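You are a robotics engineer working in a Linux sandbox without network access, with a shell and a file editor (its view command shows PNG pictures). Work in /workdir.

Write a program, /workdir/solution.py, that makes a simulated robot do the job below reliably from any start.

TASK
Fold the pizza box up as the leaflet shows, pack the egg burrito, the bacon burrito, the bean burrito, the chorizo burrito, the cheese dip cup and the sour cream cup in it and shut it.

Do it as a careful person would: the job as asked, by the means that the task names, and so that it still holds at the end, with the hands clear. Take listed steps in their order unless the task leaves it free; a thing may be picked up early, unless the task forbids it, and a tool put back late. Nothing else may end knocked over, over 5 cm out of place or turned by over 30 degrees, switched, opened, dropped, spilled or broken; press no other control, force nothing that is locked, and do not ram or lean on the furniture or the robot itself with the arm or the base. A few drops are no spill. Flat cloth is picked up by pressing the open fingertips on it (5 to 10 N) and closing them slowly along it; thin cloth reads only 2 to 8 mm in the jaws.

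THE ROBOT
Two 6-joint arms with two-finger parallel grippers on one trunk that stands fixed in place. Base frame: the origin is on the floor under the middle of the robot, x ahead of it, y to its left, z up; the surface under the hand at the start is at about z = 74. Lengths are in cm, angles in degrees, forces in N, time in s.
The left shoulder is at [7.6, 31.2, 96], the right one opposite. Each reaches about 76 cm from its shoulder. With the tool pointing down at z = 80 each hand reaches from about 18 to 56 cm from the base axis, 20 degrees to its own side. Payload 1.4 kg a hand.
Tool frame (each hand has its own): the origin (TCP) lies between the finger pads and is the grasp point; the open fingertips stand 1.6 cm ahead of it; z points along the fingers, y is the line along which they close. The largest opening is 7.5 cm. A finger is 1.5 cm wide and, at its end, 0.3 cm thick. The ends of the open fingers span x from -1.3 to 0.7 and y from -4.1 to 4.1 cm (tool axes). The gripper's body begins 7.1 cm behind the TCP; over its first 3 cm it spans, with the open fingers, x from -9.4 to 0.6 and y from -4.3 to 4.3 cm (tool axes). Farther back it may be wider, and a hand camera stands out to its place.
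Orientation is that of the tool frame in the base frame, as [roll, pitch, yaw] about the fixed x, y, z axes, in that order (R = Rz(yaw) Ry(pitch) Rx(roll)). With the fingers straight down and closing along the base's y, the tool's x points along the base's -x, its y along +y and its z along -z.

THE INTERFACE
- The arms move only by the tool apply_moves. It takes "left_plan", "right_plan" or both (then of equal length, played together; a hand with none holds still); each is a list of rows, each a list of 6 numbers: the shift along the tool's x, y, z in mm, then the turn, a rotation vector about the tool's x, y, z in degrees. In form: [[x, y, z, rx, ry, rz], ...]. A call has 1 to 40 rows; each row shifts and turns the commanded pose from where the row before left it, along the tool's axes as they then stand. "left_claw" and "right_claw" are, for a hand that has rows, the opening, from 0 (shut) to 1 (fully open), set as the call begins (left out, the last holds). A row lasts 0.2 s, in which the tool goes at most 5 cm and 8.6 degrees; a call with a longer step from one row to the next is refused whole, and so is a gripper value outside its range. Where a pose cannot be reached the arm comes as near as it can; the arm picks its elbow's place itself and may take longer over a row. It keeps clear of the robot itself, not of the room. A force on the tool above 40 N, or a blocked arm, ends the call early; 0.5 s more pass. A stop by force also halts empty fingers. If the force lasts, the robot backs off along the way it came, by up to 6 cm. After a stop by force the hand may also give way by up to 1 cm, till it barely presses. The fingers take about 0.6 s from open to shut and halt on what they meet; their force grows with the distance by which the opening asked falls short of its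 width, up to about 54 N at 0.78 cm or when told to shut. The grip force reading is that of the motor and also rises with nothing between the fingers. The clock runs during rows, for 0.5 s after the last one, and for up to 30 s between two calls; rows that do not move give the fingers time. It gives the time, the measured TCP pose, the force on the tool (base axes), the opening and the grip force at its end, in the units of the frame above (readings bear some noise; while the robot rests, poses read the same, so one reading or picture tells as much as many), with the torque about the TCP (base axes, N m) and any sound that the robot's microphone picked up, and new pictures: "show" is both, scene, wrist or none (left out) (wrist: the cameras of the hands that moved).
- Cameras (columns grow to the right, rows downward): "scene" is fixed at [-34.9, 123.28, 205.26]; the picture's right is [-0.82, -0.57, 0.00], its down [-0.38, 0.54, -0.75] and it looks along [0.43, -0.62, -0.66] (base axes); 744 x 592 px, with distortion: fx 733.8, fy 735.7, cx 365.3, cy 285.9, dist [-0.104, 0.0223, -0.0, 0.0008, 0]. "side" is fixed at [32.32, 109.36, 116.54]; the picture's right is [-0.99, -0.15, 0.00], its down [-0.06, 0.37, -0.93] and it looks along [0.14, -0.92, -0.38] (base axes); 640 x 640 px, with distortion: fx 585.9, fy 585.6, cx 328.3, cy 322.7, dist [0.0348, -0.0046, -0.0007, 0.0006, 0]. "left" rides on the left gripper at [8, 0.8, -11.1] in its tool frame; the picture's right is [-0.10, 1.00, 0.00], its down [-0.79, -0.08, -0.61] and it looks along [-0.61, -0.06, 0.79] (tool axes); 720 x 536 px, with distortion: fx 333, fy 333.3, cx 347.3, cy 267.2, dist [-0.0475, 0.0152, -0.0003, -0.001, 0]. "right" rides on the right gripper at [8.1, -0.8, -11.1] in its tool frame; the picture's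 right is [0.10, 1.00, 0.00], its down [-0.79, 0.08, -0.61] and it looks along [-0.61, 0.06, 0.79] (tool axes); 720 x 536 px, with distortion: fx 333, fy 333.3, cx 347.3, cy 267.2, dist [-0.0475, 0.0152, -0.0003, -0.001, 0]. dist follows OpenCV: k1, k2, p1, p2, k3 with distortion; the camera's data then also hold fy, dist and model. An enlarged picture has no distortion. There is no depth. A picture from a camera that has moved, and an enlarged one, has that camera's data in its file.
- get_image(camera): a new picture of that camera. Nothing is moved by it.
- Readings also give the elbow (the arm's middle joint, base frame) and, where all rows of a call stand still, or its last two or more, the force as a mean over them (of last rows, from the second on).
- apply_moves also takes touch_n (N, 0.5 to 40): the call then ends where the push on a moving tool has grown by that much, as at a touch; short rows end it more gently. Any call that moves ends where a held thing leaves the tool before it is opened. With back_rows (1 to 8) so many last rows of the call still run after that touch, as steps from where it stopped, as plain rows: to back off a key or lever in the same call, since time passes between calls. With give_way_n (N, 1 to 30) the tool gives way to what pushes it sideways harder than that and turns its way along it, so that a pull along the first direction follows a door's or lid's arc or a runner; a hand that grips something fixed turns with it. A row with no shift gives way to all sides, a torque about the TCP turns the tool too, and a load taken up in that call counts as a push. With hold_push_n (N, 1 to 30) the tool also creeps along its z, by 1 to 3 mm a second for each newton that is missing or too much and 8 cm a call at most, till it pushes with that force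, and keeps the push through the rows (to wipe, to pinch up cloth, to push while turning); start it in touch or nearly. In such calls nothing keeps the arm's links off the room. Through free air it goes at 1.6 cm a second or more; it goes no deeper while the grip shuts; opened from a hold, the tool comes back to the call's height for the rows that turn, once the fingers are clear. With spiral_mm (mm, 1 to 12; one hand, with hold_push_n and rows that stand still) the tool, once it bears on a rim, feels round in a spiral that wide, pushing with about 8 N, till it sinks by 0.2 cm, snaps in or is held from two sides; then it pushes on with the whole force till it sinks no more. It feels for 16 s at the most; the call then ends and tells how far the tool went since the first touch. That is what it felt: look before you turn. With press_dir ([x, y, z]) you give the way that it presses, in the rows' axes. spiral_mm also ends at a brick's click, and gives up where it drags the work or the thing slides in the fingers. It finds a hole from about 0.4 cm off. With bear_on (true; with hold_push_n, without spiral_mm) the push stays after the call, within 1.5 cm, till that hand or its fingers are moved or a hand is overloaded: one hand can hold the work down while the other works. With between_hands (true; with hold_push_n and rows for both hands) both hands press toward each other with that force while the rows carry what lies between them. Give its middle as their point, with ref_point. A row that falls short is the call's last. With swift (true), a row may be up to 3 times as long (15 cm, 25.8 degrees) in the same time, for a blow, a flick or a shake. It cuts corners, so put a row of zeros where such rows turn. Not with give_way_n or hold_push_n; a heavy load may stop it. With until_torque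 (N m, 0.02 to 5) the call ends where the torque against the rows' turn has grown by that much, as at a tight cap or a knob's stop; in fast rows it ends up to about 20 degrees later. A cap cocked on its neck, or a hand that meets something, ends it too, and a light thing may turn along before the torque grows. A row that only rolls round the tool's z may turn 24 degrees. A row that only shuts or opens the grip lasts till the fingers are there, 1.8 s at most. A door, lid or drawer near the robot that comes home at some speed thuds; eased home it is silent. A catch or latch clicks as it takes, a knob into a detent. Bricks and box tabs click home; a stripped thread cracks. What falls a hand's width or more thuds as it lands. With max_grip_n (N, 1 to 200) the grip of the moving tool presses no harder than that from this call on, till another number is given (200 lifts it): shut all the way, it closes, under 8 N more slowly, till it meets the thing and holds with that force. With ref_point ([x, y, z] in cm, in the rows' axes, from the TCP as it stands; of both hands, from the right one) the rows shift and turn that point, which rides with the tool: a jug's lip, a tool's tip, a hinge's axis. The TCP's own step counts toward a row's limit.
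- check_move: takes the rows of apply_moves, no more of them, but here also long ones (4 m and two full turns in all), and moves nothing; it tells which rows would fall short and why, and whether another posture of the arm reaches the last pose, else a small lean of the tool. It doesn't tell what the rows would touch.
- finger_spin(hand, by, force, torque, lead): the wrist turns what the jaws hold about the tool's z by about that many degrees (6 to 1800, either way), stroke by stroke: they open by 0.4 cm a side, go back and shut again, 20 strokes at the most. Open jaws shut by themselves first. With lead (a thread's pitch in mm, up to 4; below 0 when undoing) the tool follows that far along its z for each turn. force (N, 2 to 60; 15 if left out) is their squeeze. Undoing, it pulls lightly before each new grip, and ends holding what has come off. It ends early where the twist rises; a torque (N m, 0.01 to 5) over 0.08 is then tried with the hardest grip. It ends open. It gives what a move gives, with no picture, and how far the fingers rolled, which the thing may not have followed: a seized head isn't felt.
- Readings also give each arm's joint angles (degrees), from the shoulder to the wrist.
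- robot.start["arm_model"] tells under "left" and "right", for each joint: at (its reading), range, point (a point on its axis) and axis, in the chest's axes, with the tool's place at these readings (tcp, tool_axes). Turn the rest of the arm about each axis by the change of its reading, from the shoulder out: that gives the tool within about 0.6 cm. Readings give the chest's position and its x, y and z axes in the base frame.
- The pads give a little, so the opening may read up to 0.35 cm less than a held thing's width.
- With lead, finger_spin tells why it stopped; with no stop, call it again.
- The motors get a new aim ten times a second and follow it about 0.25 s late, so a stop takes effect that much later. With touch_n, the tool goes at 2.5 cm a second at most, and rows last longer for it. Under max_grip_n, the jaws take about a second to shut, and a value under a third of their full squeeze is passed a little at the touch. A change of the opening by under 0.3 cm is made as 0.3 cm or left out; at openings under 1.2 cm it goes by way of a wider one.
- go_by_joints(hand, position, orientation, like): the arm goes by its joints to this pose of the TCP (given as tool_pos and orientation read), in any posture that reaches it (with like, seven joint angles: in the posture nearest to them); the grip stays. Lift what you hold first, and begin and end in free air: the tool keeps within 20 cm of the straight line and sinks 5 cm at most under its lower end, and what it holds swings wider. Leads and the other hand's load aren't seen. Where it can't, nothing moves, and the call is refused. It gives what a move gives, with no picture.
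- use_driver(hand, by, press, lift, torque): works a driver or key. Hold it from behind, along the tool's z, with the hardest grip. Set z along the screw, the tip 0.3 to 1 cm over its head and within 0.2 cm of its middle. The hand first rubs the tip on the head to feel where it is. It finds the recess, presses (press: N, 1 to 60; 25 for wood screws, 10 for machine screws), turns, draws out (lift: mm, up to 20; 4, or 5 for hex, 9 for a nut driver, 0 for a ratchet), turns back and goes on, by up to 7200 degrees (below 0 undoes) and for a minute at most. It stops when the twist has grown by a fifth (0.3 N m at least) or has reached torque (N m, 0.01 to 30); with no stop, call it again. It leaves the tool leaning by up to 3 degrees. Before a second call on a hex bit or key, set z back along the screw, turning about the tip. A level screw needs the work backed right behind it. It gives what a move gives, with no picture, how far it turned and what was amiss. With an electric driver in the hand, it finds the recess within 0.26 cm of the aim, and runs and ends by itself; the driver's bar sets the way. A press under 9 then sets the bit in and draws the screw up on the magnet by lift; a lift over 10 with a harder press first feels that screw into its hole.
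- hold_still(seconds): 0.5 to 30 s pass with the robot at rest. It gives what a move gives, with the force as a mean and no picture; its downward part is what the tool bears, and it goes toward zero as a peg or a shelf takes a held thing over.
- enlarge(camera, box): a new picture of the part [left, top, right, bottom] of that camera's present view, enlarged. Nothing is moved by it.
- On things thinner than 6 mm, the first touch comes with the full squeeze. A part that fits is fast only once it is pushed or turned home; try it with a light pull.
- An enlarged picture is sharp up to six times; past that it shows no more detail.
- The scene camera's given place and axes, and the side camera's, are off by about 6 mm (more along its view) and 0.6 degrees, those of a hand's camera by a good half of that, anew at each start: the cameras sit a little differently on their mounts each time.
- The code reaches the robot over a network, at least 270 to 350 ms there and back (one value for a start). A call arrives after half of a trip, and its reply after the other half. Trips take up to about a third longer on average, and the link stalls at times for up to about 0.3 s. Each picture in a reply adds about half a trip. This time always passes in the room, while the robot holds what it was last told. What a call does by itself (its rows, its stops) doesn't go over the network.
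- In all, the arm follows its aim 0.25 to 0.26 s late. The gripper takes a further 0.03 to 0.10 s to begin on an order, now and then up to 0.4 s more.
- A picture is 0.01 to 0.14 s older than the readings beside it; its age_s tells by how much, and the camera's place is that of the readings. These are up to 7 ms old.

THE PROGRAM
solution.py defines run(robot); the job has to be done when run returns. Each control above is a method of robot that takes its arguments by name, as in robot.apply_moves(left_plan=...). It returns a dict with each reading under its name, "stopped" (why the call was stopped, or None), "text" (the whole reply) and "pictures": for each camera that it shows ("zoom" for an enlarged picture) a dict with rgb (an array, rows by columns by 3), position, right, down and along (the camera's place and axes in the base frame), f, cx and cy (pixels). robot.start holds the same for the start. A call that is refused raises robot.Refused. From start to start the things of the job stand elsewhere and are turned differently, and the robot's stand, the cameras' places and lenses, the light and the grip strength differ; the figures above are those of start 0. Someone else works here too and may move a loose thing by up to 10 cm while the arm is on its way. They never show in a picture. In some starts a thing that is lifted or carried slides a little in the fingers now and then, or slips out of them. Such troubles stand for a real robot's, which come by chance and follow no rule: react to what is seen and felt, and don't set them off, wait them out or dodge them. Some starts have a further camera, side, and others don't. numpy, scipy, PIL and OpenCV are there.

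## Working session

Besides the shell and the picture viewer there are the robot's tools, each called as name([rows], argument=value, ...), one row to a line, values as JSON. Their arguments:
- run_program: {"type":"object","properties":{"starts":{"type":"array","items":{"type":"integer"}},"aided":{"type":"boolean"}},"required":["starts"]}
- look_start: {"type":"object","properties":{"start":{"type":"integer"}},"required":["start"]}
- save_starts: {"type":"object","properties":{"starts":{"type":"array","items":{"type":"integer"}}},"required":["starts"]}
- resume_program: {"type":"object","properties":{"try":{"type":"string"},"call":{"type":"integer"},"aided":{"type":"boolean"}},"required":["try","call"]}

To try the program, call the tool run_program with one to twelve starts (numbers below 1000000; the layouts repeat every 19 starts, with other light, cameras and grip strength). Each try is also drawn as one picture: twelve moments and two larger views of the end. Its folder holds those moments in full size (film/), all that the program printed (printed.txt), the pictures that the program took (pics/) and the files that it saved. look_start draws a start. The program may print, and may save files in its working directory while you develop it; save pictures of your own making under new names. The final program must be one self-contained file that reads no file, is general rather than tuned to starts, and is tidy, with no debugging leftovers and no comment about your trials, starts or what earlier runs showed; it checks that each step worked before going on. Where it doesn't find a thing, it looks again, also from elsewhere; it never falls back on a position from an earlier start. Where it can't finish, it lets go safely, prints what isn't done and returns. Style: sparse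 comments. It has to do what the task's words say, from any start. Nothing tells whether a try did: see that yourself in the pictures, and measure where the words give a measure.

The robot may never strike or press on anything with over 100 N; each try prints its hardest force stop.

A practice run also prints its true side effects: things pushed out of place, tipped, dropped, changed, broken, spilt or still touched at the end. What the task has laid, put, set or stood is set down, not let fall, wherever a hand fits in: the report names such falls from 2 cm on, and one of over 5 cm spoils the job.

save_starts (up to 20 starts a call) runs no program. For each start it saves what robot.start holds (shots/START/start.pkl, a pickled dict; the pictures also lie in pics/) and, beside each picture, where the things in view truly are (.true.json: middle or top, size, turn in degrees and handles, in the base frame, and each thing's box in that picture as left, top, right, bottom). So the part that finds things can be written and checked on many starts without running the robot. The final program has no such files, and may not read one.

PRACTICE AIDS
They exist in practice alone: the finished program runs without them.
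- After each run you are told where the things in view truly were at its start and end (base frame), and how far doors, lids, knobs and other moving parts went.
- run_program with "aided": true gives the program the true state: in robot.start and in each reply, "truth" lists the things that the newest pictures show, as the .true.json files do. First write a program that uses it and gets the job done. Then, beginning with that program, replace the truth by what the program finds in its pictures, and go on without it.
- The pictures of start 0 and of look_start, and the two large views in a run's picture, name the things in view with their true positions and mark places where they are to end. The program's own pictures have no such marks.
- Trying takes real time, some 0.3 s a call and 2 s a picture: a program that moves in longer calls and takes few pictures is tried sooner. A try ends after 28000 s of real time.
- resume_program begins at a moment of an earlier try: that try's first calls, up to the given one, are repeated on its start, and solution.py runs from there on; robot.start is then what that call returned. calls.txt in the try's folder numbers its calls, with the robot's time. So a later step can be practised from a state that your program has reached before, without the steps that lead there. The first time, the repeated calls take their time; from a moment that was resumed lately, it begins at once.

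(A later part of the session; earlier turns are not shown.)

View /workdir/runs/078_start11/film.png

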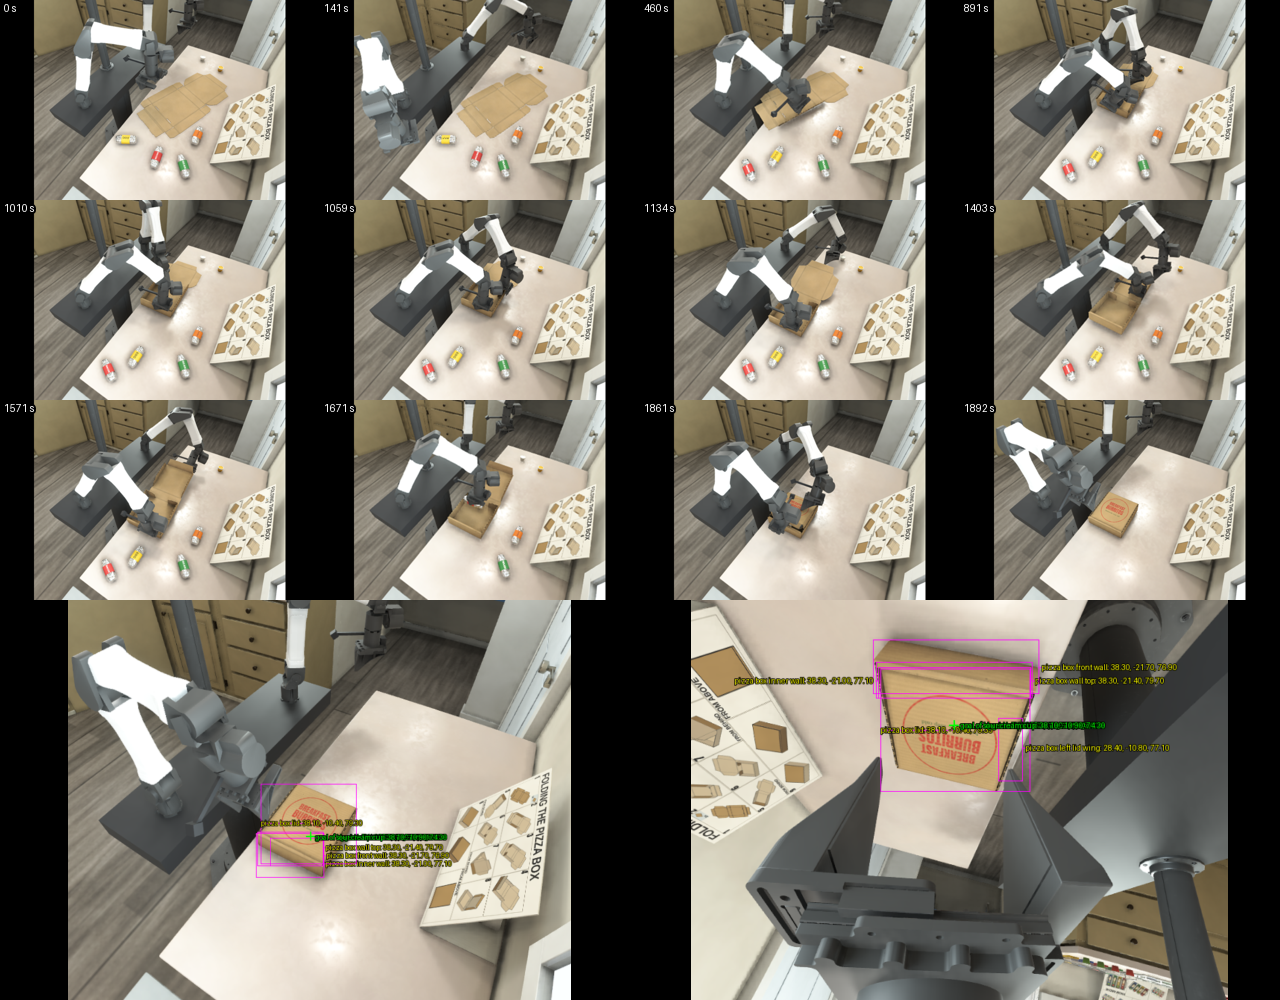

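```bash
cd /workdir; wc -l dev/src/*.py; cat dev/src/1_geom.py dev/src/3_arm.py
```

```text
   149 dev/src/1_geom.py
   311 dev/src/2_vision.py
   165 dev/src/3_arm.py
   229 dev/src/4_cell.py
   220 dev/src/5_eyes.py
   237 dev/src/6_hands.py
   214 dev/src/7_tray.py
   174 dev/src/8_lid.py
   132 dev/src/9_pack.py
    88 dev/src/z_job.py
  1919 total
"""Fold the pizza box as the leaflet shows, pack four burritos and two cups, and shut it."""
import math
import re
from collections import namedtuple

import cv2
import numpy as np
from scipy.optimize import least_squares
from scipy.spatial.transform import Rotation

TABLE = 74.0
U, V, UP = np.eye(3)
DOWN = np.diag([-1., 1., -1.])
TIP = np.array([-.3, 0., 1.6])
BURRITOS = ('egg burrito', 'bacon burrito', 'bean burrito', 'chorizo burrito')
CUPS = ('cheese dip cup', 'sour cream cup')
SIZES = {**{name: np.array([11.2, 4.2, 3.6]) for name in BURRITOS}, **{name: np.array([4.4, 4.4, 3.5]) for name in CUPS}}


class Failed(Exception):
    """A step did not work."""


# ---------------------------------------------------------------- geometry

def turn(axis, degrees):
    v = np.asarray(axis, float) * np.radians(degrees)[..., None]
    return Rotation.from_rotvec(v.reshape(-1, 3)).as_matrix().reshape(*v.shape[:-1], 3, 3)


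def rotvec(R):
    return np.degrees(Rotation.from_matrix(R.reshape(-1, 3, 3)).as_rotvec()).reshape(*R.shape[:-2], 3)


def pose(p=(0, 0, 0), R=np.eye(3)):
    p = np.asarray(p, float)
    T = np.zeros((*np.broadcast_shapes(p.shape[:-1], R.shape[:-2]), 4, 4))
    T[..., :3, :3], T[..., :3, 3], T[..., 3, 3] = R, p, 1
    return T


def pos(T):
    return T[..., :3, 3]


def rot(T):
    return T[..., :3, :3]


def spin(R, v):
    return (R @ np.asarray(v, float)[..., None])[..., 0]


def at(T, p):
    return (p @ rot(T).T if T.ndim == 2 else spin(rot(T), p)) + pos(T)


def inverse(T):
    R = np.swapaxes(rot(T), -1, -2)
    return pose(-spin(R, pos(T)), R)


def norm(v):
    return np.linalg.norm(v, axis=-1)


def unit(v):
    return v / np.maximum(norm(v), 1e-9)[..., None]


def touch(point, R, spot=TIP):
    """The tool pose that puts a spot of the tool on the point."""
    return pose(np.asarray(point, float) - spin(R, spot), R)


def blend(A, B, share):
    share = np.asarray(share, float)[..., None]
    change = rotvec(np.swapaxes(rot(A), -1, -2) @ rot(B))
    return pose(pos(A) + (pos(B) - pos(A)) * share, rot(A) @ turn(change * share, 1.))


def flat(x, y, yaw, z=TABLE):
    return pose(np.stack(np.broadcast_arrays(x, y, z), -1), turn(UP, yaw))


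def yaw_of(T):
    return math.degrees(math.atan2(T[1, 0], T[0, 0]))


def sin(degrees):
    return np.sin(np.radians(degrees))


def cos(degrees):
    return np.cos(np.radians(degrees))


def grid(*values):
    return [g.ravel().astype(float) for g in np.meshgrid(*values, indexing='ij')]


# ---------------------------------------------------------------- the blank

def mirrored(half):
    return half + [(-x, y) for x, y in half[::-1]]


def flipped(outline):
    return [(-x, y) for x, y in outline[::-1]]


EAR = [(.35, 0), (5.45, 0), (5.45, 4.1), (4.4, 6.), (.35, 6.)]
WING = [(.45, 0), (19.8, 0), (18., 4.65), (5.8, 4.65), (4.1, 4), (2.55, 3), (1.4, 2), (.7, 1)]
# panel: parent, hinge point and heading on the parent, outline (along the hinge, outward)
PANELS = {
    'base': (None, (0, 0), 0, mirrored([(10.15, -10.66), (10.15, 10.66)])),
    'far side': ('base', (10.15, 0), -90, mirrored([(10.3, 0), (10.3, 5.55)])),
    'near side': ('base', (-10.15, 0), 90, mirrored([(10.3, 0), (10.3, 5.55)])),
    'far front ear': ('far side', (10.3, 0), -90, flipped(EAR)),
    'far back ear': ('far side', (-10.3, 0), 90, EAR),
    'near front ear': ('near side', (-10.3, 0), 90, EAR),
    'near back ear': ('near side', (10.3, 0), -90, flipped(EAR)),
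    'front': ('base', (0, -10.66), 180, mirrored([(10.25, 0), (10.25, 5.48)])),
    'top': ('front', (0, 5.48), 0, mirrored([(10., 0), (10., .7)])),
    'inner': ('top', (0, .7), 0, mirrored([(9.9, 0), (9.7, 5.3)])),
    'back': ('base', (0, 10.66), 0, mirrored([(10.25, 0), (10.25, 5.5)])),
    'lid': ('back', (0, 5.5), 0, mirrored([(9.7, 0), (9.7, 20.3)])),
    'far wing': ('lid', (9.7, 0), -90, flipped(WING)),
    'near wing': ('lid', (-9.7, 0), 90, WING),
    'flap': ('lid', (0, 20.3), 0, mirrored([(9.1, 0), (7.9, 4.75)])),
}
NAMES = list(PANELS)
SIDES, WINGS = ('near side', 'far side'), ('near wing', 'far wing')
FRONT_EARS, BACK_EARS = ('near front ear', 'far front ear'), ('near back ear', 'far back ear')
EARS = FRONT_EARS + BACK_EARS
FRONT, LID = ('front', 'top', 'inner'), ('back', 'lid', 'flap', *WINGS)
CARD = .15
LEAST = np.where(np.isin(NAMES, EARS), -45, 0)
MOUNTS = np.array([flat(*hinge, heading, 0 if parent else CARD) for parent, hinge, heading, _ in PANELS.values()])
OUTLINES = [np.array(panel[3], float) for panel in PANELS.values()]


def panel_frames(angles):
    """The panels' frames in the box frame (u away from the robot, v toward the lid)."""
    frames = MOUNTS @ pose(R=turn(U, angles))
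    for i, (parent, *_) in enumerate(PANELS.values()):
        if parent:
            frames[..., i, :, :] = frames[..., NAMES.index(parent), :, :] @ frames[..., i, :, :]
    return frames
# ---------------------------------------------------------------- the arms

LOWEST = np.array([-148, -88, 2, -88, 2, -118.])
HIGHEST = np.array([173, 118, 175, 88, 178, 118.])
STIFFNESS = np.array([80, 80, 80, 10, 10, 10.])  # N m per radian
FRICTION = np.array([.25, .8, .55, .55, .5, .4])  # degrees by which a moving joint trails
FLANGE = np.array([[0, 0, 1.], [0, 1, 0], [-1, 0, 0]])
# Balls (x, y, z, radius) that cover a finger, the rest of the hand, and the links behind it.
FINGER = np.array([(-.3, .2, 1., .6), (-.4, .5, -.8, .9), (-.8, 1., -3, 1.3), (-3, .6, -3.8, 1.1),
                   (-1, 1.5, -6, 1.6), (-4.4, 1.5, -6.3, 1.6), (-7.8, 1.5, -6.8, 1.5)])
HAND = np.array([(x, y, -9, 2.) for x in (-7.8, -4.4, -1) for y in (-2.8, 2.8)]
                + [(-4.4, 0, -12, 3.8), (-4.4, 0, -16.6, 3.8), (4, 0, -11.5, 1.3), (9.2, .8, -12, 2.7)])
LINKS = {3: np.array([(0, 0, 0, 4.4), (7.2, 0, 4.8, 4.4)]),
         2: np.array([(0, 0, 0, 5.2), (3, 0, 6, 4.6)] + [(x, 0, 6, 4.8) for x in (8, 12, 16, 20)]),
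         1: np.array([(0, 0, z, 5.) for z in (11, 16, 21)])}
TIP_BALLS, FINGER_BALLS, HAND_BALLS = 4, 2 * len(FINGER), 2 * len(FINGER) + len(HAND)


class Arm:
    """Kinematics and give of one arm, and what was last asked of it."""

    def __init__(self, name):
        self.name, self.side = name, 1 if name == 'left' else -1
        self.base = np.array([6., 30. * self.side, 96.])
        self.aim = self.sent = self.reading = None
        self.opening, self.grip, self.twist = 7.5, 0., np.zeros(3)
        self.trail = np.zeros(6)
        self.offsets = np.zeros(6)  # true joint angles less their readings
        self.bias = np.zeros(3)  # what the last picture showed of the error that is left
        self.shift = np.zeros(3)  # the camera's place less its given place
        self.white = np.array([.1, 0, 0, 0])  # how the camera sees the table
        self.load, self.mount, self.astray = None, None, False

    @property
    def pose(self):
        return pose(self.bias) @ self.true(self.reading)

    @property
    def goal(self):
        return pose(self.bias) @ self.true(self.aim)

    def true(self, reading, offsets=None):
        return self.links(self.joints(reading)[0] + (self.offsets if offsets is None else offsets))[-1]

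    def as_read(self, T):
        return self.links(self.joints(pose(-self.bias) @ T)[0] - self.offsets)[-1]

    def bearing(self, p):
        return np.degrees(np.arctan2(p[..., 1] - self.base[1], p[..., 0] - self.base[0]))

    def joints(self, T):
        """The joint angles for tool poses, and the degrees left to the nearest limit."""
        wrist = at(T, (-4.4, 0, -16.63))
        swing = self.bearing(wrist)
        R = turn(UP, -swing) @ rot(T)
        yaw = np.degrees(np.arcsin(np.clip(R[..., 1, 2], -1, 1)))
        pitch = np.degrees(np.arctan2(-R[..., 2, 2], R[..., 0, 2]))
        left = np.swapaxes(turn(V, pitch) @ turn(UP, yaw) @ FLANGE, -1, -2) @ R
        roll = np.degrees(np.arctan2(left[..., 1, 0], left[..., 0, 0]))
        out = norm((wrist - self.base)[..., :2]) - 2 - 7.4 * cos(pitch)
        high = wrist[..., 2] - self.base[2] + 7.4 * sin(pitch)
        upper, fore, span = 26.4, math.hypot(24.5, 6), np.hypot(out, high)
        lift = np.degrees(np.arctan2(high, out)
                          + np.arccos(np.clip((upper ** 2 + span ** 2 - fore ** 2) / (2 * upper * span), -1, 1)))
        drop = np.degrees(np.arctan2(high - upper * sin(lift), out - upper * cos(lift)) - math.atan2(6, 24.5))
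        q = np.stack([-self.side * swing, 90 - lift, lift - drop, pitch + drop,
                      90 + self.side * yaw, -self.side * roll], -1)
        read = q - self.offsets
        return q, np.minimum(4 * (upper + fore - span) - 4, np.minimum(read - LOWEST, HIGHEST - read).min(-1))

    def links(self, q):
        """The frames of the six joints and of the tool."""
        steps = [pose(self.base, turn(UP, -self.side * q[..., 0])), pose((2, 0, 0), turn(V, q[..., 1])),
                 pose((0, 0, 26.4), turn(V, q[..., 2] - 90)), pose((24.5, 0, 6), turn(V, q[..., 3])),
                 pose((7.4, 0, 0), turn(UP, self.side * (q[..., 4] - 90)) @ FLANGE),
                 pose(R=turn(UP, -self.side * q[..., 5])), pose((4.4, 0, 16.63))]
        frames = steps[:1]
        for step in steps[1:]:
            frames.append(frames[-1] @ step)
        return frames

    def levers(self, q, point):
        """The joints' torques for each newton along x, y and z at the point."""
        axes = (-self.side * UP, V, V, V, -self.side * U, -self.side * UP)
        return np.stack([np.cross(spin(rot(frame), axis), (point - pos(frame)) / 100)
                         for frame, axis in zip(self.links(q), axes)], -2)

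    def pushing(self, T, force, spot=TIP):
        """The pose to ask for, so that the soft arm stays at T while a spot of the tool pushes with the force."""
        q, give = self.give(T, force, spot)
        return self.links(q + give * borne(give)[..., None])[-1]

    def within(self, T):
        """The pose on the way to T that does not strain the wrist from where it is."""
        q, goal = self.joints(np.array([self.pose, T]))[0]
        return self.links(q + (goal - q) * borne((goal - q) * 1.1))[-1]

    def give(self, T, force, spot=TIP):
        q = self.joints(T)[0]
        return q, np.degrees(spin(self.levers(q, at(T, spot)), force) / STIFFNESS)

    def force(self):
        """The push at the fingertips, from how far the joints fall short."""
        q, weight = self.joints(self.reading)[0], 1 / np.array([.4, .7, 1., .1, .1, .1])
        torque = np.radians(self.joints(self.aim)[0] - q) * STIFFNESS
        return np.linalg.lstsq(self.levers(q, at(self.reading, TIP)) * weight[:, None], torque * weight, rcond=None)[0]

    def balls(self, q, opening):
        frames = self.links(q)
        fingers = np.stack([(FINGER + [0, opening / 2, 0, 0]) * [1, side, 1, 1] for side in (-1, 1)], 1).reshape(-1, 4)
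        parts = [(frames[-1], fingers), (frames[-1], HAND * [1, self.side, 1, 1])]
        parts += [(frames[i], balls) for i, balls in LINKS.items()]
        if self.load is not None:
            parts.append((frames[-1], self.load))
        middles = [balls[:, :3] @ np.swapaxes(rot(T), -1, -2) + pos(T)[..., None, :] for T, balls in parts]
        return np.concatenate(middles, -2), np.concatenate([balls[:, 3] for _, balls in parts])


def borne(give):
    """The share of a force that the wrist bears without stalling."""
    return 10 / np.maximum(abs(give[..., 3:]).max(-1), 10)


def block_gap(middles, radii, block):
    frame, half = block
    return (norm(np.maximum(abs((middles - pos(frame)) @ rot(frame)) - half, 0)) - radii).min(-1)


def ball_gap(middles, radii, others, other_radii):
    squares = (middles ** 2).sum(-1)[..., None] + (others ** 2).sum(-1) - 2 * middles @ others.T
    return (np.sqrt(np.maximum(squares, 0)) - radii[:, None] - other_radii).min((-1, -2))


def upright(heading, lean=0., toward=0.):
    """The tool pointing down with its camera toward the heading, then leant to point toward another one."""
    return turn(spin(turn(UP, toward), -V), lean) @ turn(UP, np.asarray(heading, float) + 180) @ DOWN


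def stances(leans=(0, 12, 24, 36), step=30):
    heading, lean, toward = grid(range(0, 360, step), leans, range(0, 360, 30))
    keep = (lean > 0) | (toward == 0)
    return upright(heading[keep], lean[keep], toward[keep]), lean[keep]


CROSSBAR = pose((4, 0, 83.75)), np.array([12.6, 45, 2.75])
MAST = pose((-4, 0, 120)), np.array([5.5, 5, 35])


def calibrate(arms, sightings, place):
    """Set the joints' offsets from views of the box and their fits. Gives the box's place."""
    slop = np.diag(np.square([.4, .4, .4, .2, .2, .2]))
    weights = [np.linalg.cholesky(np.linalg.inv(fit.doubt[ERROR, ERROR] + slop)).T for _, fit in sightings]

    def misses(x):
        parts = [x[:12] / np.tile([.6, 2.5, 2.5, 4, 3, 3], 2), (x[12:] - place[[0, 1, 5]]) / 4]
        for (view, fit), weight in zip(sightings, weights):
            tool = view.arm.true(view.reading, x[:12].reshape(2, 6)[arms.index(view.arm)])
            error = inverse(view.tool) @ box_pose(fit.state[PLACE]) @ inverse(flat(*x[12:])) @ tool
            parts.append(weight @ (np.concatenate([rotvec(rot(error)), pos(error)]) - fit.state[ERROR]))
        return np.concatenate(parts)

    x = least_squares(misses, np.concatenate([np.zeros(12), place[[0, 1, 5]]]), loss='soft_l1', max_nfev=15).x
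    for arm, offsets in zip(arms, x[:12].reshape(2, 6)):
        arm.offsets = offsets
    return place_of(x[12:])
```

```bash
cd /workdir; cat dev/src/4_cell.py dev/src/5_eyes.py
```

```text
# ---------------------------------------------------------------- moving about

class Cell:
    """The robot, what is known of the things before it, and safe moves among them."""

    def __init__(self, robot):
        self.robot = robot
        self.left, self.right = self.arms = Arm('left'), Arm('right')
        self.place, self.angles = None, np.zeros(len(NAMES))
        self.items, self.leaflet, self.bare, self.firm, self.packed = {}, None, None, (), []
        self.edge, self.clicks, self.misses = (0., 0.), 0, 0
        self.random = np.random.default_rng(0)
        self.note(robot.start)
        for arm in self.arms:
            self.take_over(arm)

    @property
    def box(self):
        return box_pose(self.place)

    @property
    def spot(self):
        return self.place[[0, 1, 5]]

    def other(self, arm):
        return self.right if arm is self.left else self.left

    def angle(self, panel):
        return self.angles[NAMES.index(panel)]

    def expect(self, panel, angle):
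        self.angles[NAMES.index(panel)] = angle

    def frame(self, panel):
        return self.box @ panel_frames(self.angles)[NAMES.index(panel)]

    def inland(self, points):
        """How far points lie beyond the table's near edge."""
        return points[..., 0] - np.polyval(self.edge, points[..., 1])

    def note(self, reply):
        self.clicks += reply['text'].count('click')
        for arm in self.arms:
            turned = Rotation.from_euler('xyz', reply[arm.name + '_orientation'], degrees=True)
            arm.reading = pose(reply[arm.name + '_tool_pos'], turned.as_matrix())
            arm.opening, arm.grip = reply[arm.name + '_gripper_width'], reply[arm.name + '_gripper_force']
            arm.twist = rot(arm.reading).T @ reply[arm.name + '_wrist_torque']

    def take_over(self, arm):
        """Make the commanded pose a known one."""
        arm.aim = arm.sent = arm.reading
        arm.trail, arm.astray = np.zeros(6), False
        orientation = Rotation.from_matrix(rot(arm.aim)).as_euler('xyz', degrees=True)
        try:
            self.note(self.robot.go_by_joints(hand=arm.name, position=pos(arm.aim).tolist(), orientation=orientation.tolist(),
                                              like=np.insert(arm.joints(arm.aim)[0], 2, 0).tolist()))
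        except self.robot.Refused:
            pass

    def move(self, arm, way, rows=None, opening=None, squeeze=None, speed=3., swing=6.5):
        """Lead the tool through the poses. Tells whether it came through without a stop."""
        way = arm.as_read(np.reshape(way, (-1, 4, 4)))
        aims, last = [], arm.aim
        for goal, least in zip(way, np.broadcast_to(rows or 1, len(way))):
            count = max(least, math.ceil(norm(pos(goal) - pos(last)) / speed),
                        math.ceil(norm(rotvec(rot(last).T @ rot(goal))) / swing))
            aims += list(blend(last, goal, np.arange(1, count + 1) / count))
            last = goal
        options = {} if squeeze is None else {'max_grip_n': squeeze}
        if opening is not None:
            options[arm.name + '_claw'] = float(np.clip(opening / 7.5, 0, 1))
        while aims:
            reply = self.play(arm, aims[:40], options)
            if not reply['stopped']:
                aims = aims[40:]
            elif 'held thing left' in reply['stopped'] and arm.load is None:
                aims = aims[int(re.search(r'row (\d+)', reply['stopped']).group(1)):] or aims[-1:]
            else:
                return False
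        return True

    def play(self, arm, aims, options):
        plan, passed = [], []
        for aim in aims:
            passed.append((arm.aim, arm.sent))
            before, q = arm.joints(np.array([arm.aim, aim]))[0]
            arm.trail = np.clip(arm.trail + np.clip((q - before) / .3, -1, 1), -1, 1)
            goal = arm.links(np.clip(q + arm.trail * FRICTION, LOWEST + .5, HIGHEST - .5))[-1]
            step = inverse(arm.sent) @ goal
            shift, swing = pos(step), rotvec(rot(step))
            share = min(1, 4.9 / max(norm(shift), 1e-6), 8.5 / max(norm(swing), 1e-6))
            plan.append([round(float(x), 4) for x in (*(shift * share * 10), *(swing * share))])
            arm.aim, arm.sent = aim, arm.sent @ pose(shift * share, turn(swing * share, 1.))
        holding = norm(pos(self.other(arm).aim) - pos(self.other(arm).reading)) > 2
        reply = self.robot.apply_moves(**{arm.name + '_plan': plan}, **options)
        self.note(reply)
        if 'now the measured one' in reply['text']:
            for each in self.arms:
                each.aim = each.sent = each.reading
                each.trail, each.astray = np.zeros(6), True
            if holding:
                raise Failed('a stop made both hands give way')
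        elif short := re.search(r'out of reach.*?row (\d+)', reply['text']):
            (arm.aim, arm.sent), arm.astray = passed[int(short.group(1)) - 1], True
            raise Failed(f'the {arm.name} hand could not reach its aim')
        return reply

    def set_grip(self, arm, opening, squeeze=200, rows=4):
        return self.move(arm, arm.goal, rows, opening, squeeze)

    def settle(self, arm, goal, within=.2):
        """Bring the free tool onto the pose."""
        self.move(arm, goal)
        for _ in range(3):
            miss = pos(goal) - pos(arm.pose)
            if norm(miss) < within or norm(pos(arm.goal) - pos(goal)) > 1:
                break
            self.move(arm, pose(miss * .6) @ arm.goal, 2)

    # ---- clearance

    def panel_blocks(self, skip=(), angles=None):
        if self.place is None:
            return []
        frames = self.box @ panel_frames(self.angles if angles is None else angles)
        return [(frame @ pose((*(outline.max(0) + outline.min(0)) / 2, 0)), np.array([*np.ptp(outline, axis=0) / 2, CARD]))
                for name, frame, outline in zip(NAMES, frames, OUTLINES) if name not in skip]

    def item_blocks(self, skip=()):
        return [(flat(*spot, TABLE + SIZES[name][2] / 2), SIZES[name] / 2)
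                for name, spot in self.items.items() if name not in skip]

    def own_room(self, arm, way, opening, others):
        """The room left to the joints' limits, the crossbar and the other arm."""
        q, slack = arm.joints(way)
        middles, radii = arm.balls(q, opening)
        room = np.minimum((slack - 2) / 3, block_gap(middles, radii, CROSSBAR))
        for block in (CROSSBAR, MAST):
            room = np.minimum(room, block_gap(*arm.balls(q - arm.offsets, opening), block) - .8)
        room = np.minimum(room, (norm((middles - arm.base)[..., :HAND_BALLS, :2]) - radii[:HAND_BALLS]).min(-1) - 11)
        room = np.minimum(room, room * 4)
        if others is None:
            others = [self.other(arm).pose, self.other(arm).goal]
        for T in others:
            other = self.other(arm)
            room = np.minimum(room, ball_gap(middles, radii, *other.balls(other.joints(T)[0], 5.)) - 2.2)
        return room, middles, radii

    def room(self, arm, way, opening=0., skip=(), free=FINGER_BALLS, others=None, blocks=()):
        """The least clearance at each pose, in cm. The first so many balls of the fingers may touch card."""
        room, middles, radii = self.own_room(arm, way, opening, others)
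        room = np.minimum(room, (middles[..., TIP_BALLS:, 2] - radii[TIP_BALLS:]).min(-1) - TABLE + 1)
        for block in [*self.item_blocks(skip), *blocks]:
            room = np.minimum(room, block_gap(middles, radii, block) - .4)
        if self.leaflet is not None:
            room = np.minimum(room, block_gap(middles, radii * 1.3, self.leaflet) - .4)
        for block in self.panel_blocks(skip):
            room = np.minimum(room, block_gap(middles[..., free:, :], radii[free:], block) + .3 * (free > 0))
        return room

    def choose(self, arm, ways, cost, force=None, spot=TIP, others=None, **options):
        """The best of the ways (by stance, then by step) and its score, which is below -20 if it is barred."""
        room = self.room(arm, ways, others=others, **options).min(1)
        if force is not None:
            loaded = self.own_room(arm, arm.pushing(ways, force, spot), options.get('opening', 0.), others)[0]
            room = np.minimum(room, loaded.min(1) + .5)
            cost = cost + 15 * (1 - borne(arm.give(ways, force, spot)[1]).min(1))
        score = np.minimum(room, 2.5) - cost + np.where(room < 0, room * 10 - 30, 0)
        # A step that has failed is tried in a somewhat different stance.
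        best = (score + np.random.default_rng(self.misses).random(len(score)) * min(self.misses, 3) * .3).argmax()
        return int(best), score[best]

    def pick_way(self, arm, ways, cost, force=None, **options):
        best, score = self.choose(arm, ways, cost, force, **options)
        return self.viable(arm, (score, best))

    @staticmethod
    def viable(arm, plan):
        score, way = plan
        if score < -42:
            raise Failed(f'the {arm.name} hand has no room')
        return way

    def travel(self, arm, goal, opening=None):
        """Go through free air to the pose, round whatever is in the way."""
        if norm(pos(arm.aim) - pos(arm.reading)) > 2.5:
            self.move(arm, arm.pose, 4)
        if arm.astray:
            self.take_over(arm)
        if opening is not None and opening < arm.opening - 1 and self.room(arm, goal, arm.opening, free=0) < 1:
            self.set_grip(arm, opening)
        start, end = arm.joints(np.array([arm.goal, goal]))[0]
        wide = max(arm.opening, opening or 0)
        shares = np.linspace(0, 1, 9)[:, None]
        for scatter in (0, 8, 16, 28, 40):
            count = 120 if scatter else 1
            noise = self.random.normal(size=(count, 2, 6)) * [1, .7, .7, 1, .8, .8] * scatter
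            noise += self.random.normal(size=(count, 1, 6)) * scatter * .7 + np.array([0, -.5, -.3, 0, 0, 0]) * scatter
            vias = start + (end - start) * np.array([[.25], [.75]]) + noise
            knots = np.concatenate([np.tile(start, (count, 1, 1)), vias, np.tile(end, (count, 1, 1))], 1)
            q = (knots[:, :-1, None] + (knots[:, 1:] - knots[:, :-1])[:, :, None] * shares).reshape(count, -1, 6)
            way = arm.links(np.clip(q, LOWEST + arm.offsets, HIGHEST + arm.offsets))[-1]
            room = np.minimum(self.room(arm, way, wide, free=0), pos(way)[..., 2] - TABLE - 2)
            # Close to either end, the way need not be roomier than that end is.
            need = np.minimum(room[:, :1] - .3 + .35 * norm(pos(way) - pos(way[:, :1])),
                              room[:, -1:] - .3 + .35 * norm(pos(way) - pos(way[:, -1:])))
            short = np.maximum(np.minimum(need, 1.8) - room, 0).max(1)
            best = (short * 100 + norm(np.diff(pos(way), axis=1)).sum(1) + .1 * norm(np.diff(q, axis=1)).sum(1)).argmin()
            if short[best] < .02 * scatter + .01:
                break
        else:
            raise Failed(f'no free way for the {arm.name} hand')
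        knots, way = np.clip(knots[best], LOWEST + arm.offsets + 1, HIGHEST + arm.offsets - 1), []
        for a, b in zip(knots, knots[1:]):
            ends = arm.links(np.array([a, b]))[-1]
            count = math.ceil(max(abs(b - a).max() / 5, norm(pos(ends[1]) - pos(ends[0])) / 2.6, .1))
            way += list(arm.links(a + (b - a) * np.arange(1, count + 1)[:, None] / count)[-1])
        if not self.move(arm, way, opening=opening,
                         squeeze=None if opening is None else 200, speed=4., swing=7.5):
            raise Failed(f'the {arm.name} hand was stopped on its way')

    def park(self, arm):
        """Out to the arm's own side, clear of the work."""
        if pos(arm.pose)[1] * arm.side > 38 and pos(arm.pose)[2] > 94:
            return
        x, y, z = grid((26, 30), (40, 46, 52), (96, 102))
        spots = np.column_stack([x, y * arm.side, z])
        ways = pose(spots, upright(arm.bearing(spots) + 180))[:, None]
        self.travel(arm, ways[self.choose(arm, ways, abs(y - 46) * .02, opening=7.5, free=0)[0], 0])
# ---------------------------------------------------------------- looking

# High poses of the left hand for a look round: x, y, z, lean and where it points to.
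LOOKOUTS = ((29, 28, 98, 5, -35), (33, 12, 99, 12, -15), (32, 24, 100, 38, -10), (34, 44, 100, 24, 0), (28, 46, 98, 0, 20))
GROUND = np.column_stack(grid(range(0, 90), range(-80, 80), [TABLE])).reshape(90, 160, 3)
LEAFLET_BALLS = np.column_stack(grid(np.linspace(-14, 14, 10), np.linspace(-20, 20, 14), [0]))


def merit(fits):
    return sum(fit.agree - fit.disagree for fit in fits)


def near_edge(bare):
    """The line along which the table begins, from a map of where it was seen."""
    y = np.arange(-55, 56)
    first = (bare[:-2] & bare[1:-1] & bare[2:])[:, y + 80].argmax(0) - .5
    lines = np.column_stack(grid(np.linspace(-.15, .15, 31), np.arange(5, 35, .5)))
    beyond = first - lines[:, :1] * y - lines[:, 1:]
    return lines[(np.maximum(1.2 - abs(beyond), 0) - .3 * (beyond > 1.2)).sum(1).argmax()]


def in_sight(cameras, points):
    """How well each hand camera sees each point; the fingers hide part of the picture's lower half."""
    local = at(inverse(cameras)[:, None], points)
    across, down = np.moveaxis(local[..., :2] / np.maximum(local[..., 2:], 1), -1, 0)
    return ((abs(across) < 1) & (down > -.76)) * np.where(down < -.15, 1, .4 * (down < .3))


class Eyes(Cell):
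    """Finding the things, and keeping the model of the box true."""

    def view(self, arm):
        view = View(self.robot.get_image(camera=arm.name)['pictures'][arm.name], arm)
        arm.mount = view.mount
        for each in self.arms:
            view.hide(*each.balls(each.joints(each.pose)[0], each.opening))
        return view

    def sight(self, view, name, middle, reach):
        if name in CUPS or np.max(reach) > 20:
            view.hide(at(self.leaflet[0], LEAFLET_BALLS), np.full(len(LEAFLET_BALLS), 2.4))
        return find_item(view, name, middle, reach)

    def watch(self, arm, point, distance, heading=None):
        """A view from a hand that points at the point."""
        R, lean = stances((0, 12, 24, 36, 48))
        farther = np.array([0, 5, 11.])[:, None]
        ways = touch(point, R, UP * (distance + farther[..., None])).reshape(-1, 1, 4, 4)
        swing = norm(rotvec(rot(arm.pose).T @ R)) * .005 if heading is None else 2 - 2 * R[:, :, 0] @ turn(UP, heading)[:, 0]
        self.travel(arm, ways[self.pick_way(arm, ways, (lean * .03 + farther * .15 + swing).ravel(), opening=7.5, free=0), 0], 7.5)
        return self.view(arm)

    def look_round(self, aside=0.):
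        views = []
        for arm in self.arms:
            self.park(self.other(arm))
            for x, y, z, lean, toward in LOOKOUTS:
                goal = pose((x, y * arm.side, z), upright(180 + toward * arm.side + aside, lean, toward * arm.side + aside))
                if self.room(arm, goal[None], 7.5, free=0)[0] > 0:
                    self.travel(arm, goal, 7.5)
                    views.append(self.view(arm))
        return views

    def tune(self, views):
        """Calibrate both arms on views of the flat blank. Tells whether most of the views agree afterwards."""
        for arm in self.arms:
            shifts = [shift for shift in (mount_shift(view) for view in views if view.arm is arm) if shift is not None]
            arm.shift = np.median(shifts, 0) if shifts else arm.shift
        spread = np.concatenate([[3, 3, 3, 1.5, 1.5, 1], np.zeros(6 + len(NAMES))])
        for first in (0, 2, 4):
            state = np.concatenate([np.zeros(6), self.place, self.angles])
            fits = [(view, fit_box(view, state, spread, (40, 28, 20, 14, 10, 7, 5, 3.5, 2.5, 2, 1.6)[first:])) for view in views]
            fits = [(view, fit) for view, fit in fits if fit.agree > 60 and fit.disagree < .25 * fit.agree]
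            self.place = calibrate(self.arms, fits, self.place)
            for view in views:
                view.locate()
        errors = [[norm(fit.state[3:6]) for view, fit in fits if view.arm is arm] for arm in self.arms]
        return all(len(error) > 1 and np.percentile(error, 75) < 1.1 for error in errors)

    def explore(self):
        """Find the blank, the leaflet and the food, and calibrate the arms."""
        for aside in (0, 20, -20):
            views = self.look_round(aside)
            for arm in self.arms:
                table = np.hstack([view.sample(GROUND[28:72, 28:140].reshape(-1, 3)) for view in views if view.arm is arm])
                table = table[:2, table[2] > -.45]
                arm.white[:2] += np.median(table[:, table[0] < np.percentile(table[0], 10) + .15], 1)
            start = np.concatenate([place_of((40, 0, 0)), self.angles])
            self.place = cover_box(views, start, np.concatenate([[4, 5, 0, 0, 0, 10], self.angles * 0]), self.random)[:6]
            self.tune(views)
            foot, sketches = find_leaflet(views)
            if sketches < 5:
                continue
            self.leaflet = flat(*foot) @ LEAFLET @ pose(U * 15.5), np.array([15.5, 21.3, .3])
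            for arm, along in ((self.right, (-15, 12)), (self.left, (33, 12))):
                for u, v, heading in ((-12, along[0], 140), (12, along[0], 90), (12, along[1], 220), (-12, along[1], 270)):
                    views.append(self.watch(arm, at(self.box, (u, v, 0)), 11, heading * arm.side))
                self.park(arm)
            if self.tune(views):
                break
        else:
            raise Failed('the blank and the leaflet could not be made out')
        self.leaflet = flat(*find_leaflet(views)[0]) @ LEAFLET @ pose(U * 15.5), self.leaflet[1]
        self.items = {name: self.guesses(views, name)[0] for name in SIZES}
        warmth, _, light, _ = np.stack([view.sample(GROUND) for view in views], 1)
        self.bare = np.where(np.isfinite(light), np.where((light > -.55) & (warmth > -.09), 1, -1), 0).sum(0) > 0
        self.edge = near_edge(self.bare)
        for name in SIZES:
            self.seek(name, views)

    def guesses(self, views, name):
        """Where the views show the thing, the likeliest spot first."""
        found, guesses = [self.sight(view, name, (47, 0), (35, 70)) for view in views], []
        for spot, _ in sorted(found, key=lambda one: -one[1] * sum(like ** 4 for other, like in found if norm((other - one[0])[:2]) < 3)):
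            if all(norm((spot - other)[:2]) > 4 for other in guesses):
                guesses.append(spot)
        return guesses[:3]

    def confirm(self, name, guess, least=.55):
        arm = self.left if guess[1] > 5 else self.right
        if self.other(arm).side * pos(self.other(arm).pose)[1] < 30:
            self.park(self.other(arm))
        for distance in (13, 18):
            spot, like = self.sight(self.watch(arm, (*guess[:2], TABLE + 2), distance), name, guess, 13)
            if like > least:
                self.items[name] = spot
                if norm((spot - guess)[:2]) < 4:
                    return True
                guess = spot
        return False

    def seek(self, name, views=()):
        """Find a thing by a close look: where it was last seen, else wherever a look round shows it."""
        if name in self.items and self.confirm(name, self.items[name]):
            return
        for aside, least in ((0, .55), (20, .48), (-20, .4)):
            views = views or self.look_round(aside)
            if any(self.confirm(name, guess, least) for guess in self.guesses(views, name)):
                return
            views = ()
        raise Failed(f'the {name} could not be found')

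    def spread(self, loose=()):
        """How far the box's place and angles may be from what is thought."""
        stirred = (self.angles > 4) | np.isin(NAMES, EARS) & (max(map(self.angle, SIDES)) > 80)
        held = [*self.firm, *(('back', 'lid') if abs(self.place[3]) > 1 else ())]
        angles = np.where(np.isin(NAMES, loose), 15, 3 * stirred) * ~np.isin(NAMES, held)
        return np.array([1, 1, 0, 0, 0, 2, *angles], float)

    def match(self, views, start, spread):
        state, spread = np.concatenate([np.zeros(6), start]), np.concatenate([[.5, .5, .5, .25, .25, .25], spread])
        return [fit_box(view, state, spread) for view in views]

    def adopt(self, view, fits):
        """Take the box's place and angles from the fits, and the arm's error from that of the last view."""
        free = 6 + np.flatnonzero(np.diag(fits[0].doubt)[6:])
        weights = [np.linalg.inv(fit.doubt[np.ix_(free, free)]) for fit in fits]
        state = fits[-1].state.copy()
        state[free] = np.linalg.solve(sum(weights), sum(weight @ fit.state[free] for weight, fit in zip(weights, fits)))
        self.place, self.angles = state[PLACE], np.maximum(state[ANGLES], LEAST)
        view.arm.bias = rot(view.tool) @ state[3:6]

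    def aim(self, arm, way, panel='base'):
        """Look from the start of a way, and fit the way to where the panel is seen."""
        view, before, start = self.view(arm), self.frame(panel), np.concatenate([self.place, self.angles])
        fits = self.match([view], start, self.spread())
        if fits[0].disagree > .35 * fits[0].agree + 10:
            others = self.match([view], cover_box([view], start, self.spread(), self.random), self.spread())
            fits = others if merit(others) > max(merit(fits), 0) + 30 else fits
        if fits[0].agree > 20 and merit(fits) > 0:
            self.adopt(view, fits)
        moved = self.frame(panel) @ inverse(before) @ way
        if norm(pos(moved) - pos(way)).max() > 2.5:
            raise Failed('the box has moved')
        return moved

    def telling(self, cameras, panel):
        """The share of the panel that each camera would see against the table, were its fold not as thought."""
        i = NAMES.index(panel)
        otherwise = np.where(np.isin(NAMES, panel), 60 * (self.angles[i] < 20), self.angles)
        frames = self.box @ panel_frames(np.array([self.angles, otherwise]))
        shares = 0
        for one, other in (frames, frames[::-1]):
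            points = at(one[i], CORNERS[i, :4] * .75 + CORNERS[i, :4].mean(0) * .25)
            depths = card_depth(other, (points - pos(cameras)[:, None]).reshape(-1, 3), np.repeat(pos(cameras), 4, 0))
            shares = shares + (np.isinf(depths).reshape(-1, 4) * in_sight(cameras, points)).mean(1) / 2
        return shares

    def overlook(self, arm, panels, earlier):
        """A view that takes in the base and the panels, from another side than the earlier ones."""
        corners = at((self.box @ panel_frames(self.angles))[:, None], CORNERS[:, :4])
        points = corners[np.isin(NAMES, ['base', *(panels or SIDES)])].reshape(-1, 3)
        R, lean = stances((0, 12, 24, 36, 48))
        far = np.array([26, 32, 38, 46.])[:, None, None]
        ways = touch(points.mean(0), R, (8 - .3 * far) * U + (far - 11) * UP).reshape(-1, 4, 4)
        cameras = np.array([*(view.camera() for view in earlier), *(ways @ arm.mount)])
        cost = 14 * (1 - in_sight(cameras, points).mean(1))
        for panel in panels:
            shares = self.telling(cameras, panel)
            cost -= 16 / len(panels) * np.minimum(shares + shares[:len(earlier)].sum() / 2, .3)
        for camera in cameras[:len(earlier)]:
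            cost += np.maximum(3 - norm(pos(cameras) - pos(camera)) / 8, 0)
        cost = cost[len(earlier):] + np.tile(lean * .02 + norm(rotvec(rot(arm.pose).T @ R)) * .004, len(far))
        self.travel(arm, ways[self.pick_way(arm, ways[:, None], cost - cost.min(), opening=7.5, free=0)], 7.5)
        return self.view(arm)

    def inspect(self, arm, *panels):
        """Gauge the box, and above all these panels, from two sides or more."""
        views = []
        for count in (2, 3, 4):
            while len(views) < count:
                views.append(self.overlook(arm, panels, views))
            spread = self.spread(panels if count == 2 else [name for name, angle in zip(NAMES, self.angles) if angle > 4 or name in panels])
            start = cover_box(views, np.concatenate([self.place, self.angles]), spread * (count - 1), self.random)
            for _ in range(2):
                fits = self.match(views, start, np.minimum(spread, 8))
                self.adopt(views[-1], fits)
                start = np.concatenate([self.place, self.angles])
            if merit(fits) > max(60, (1.05 - .1 * count) * sum(fit.agree for fit in fits)):
                return
```

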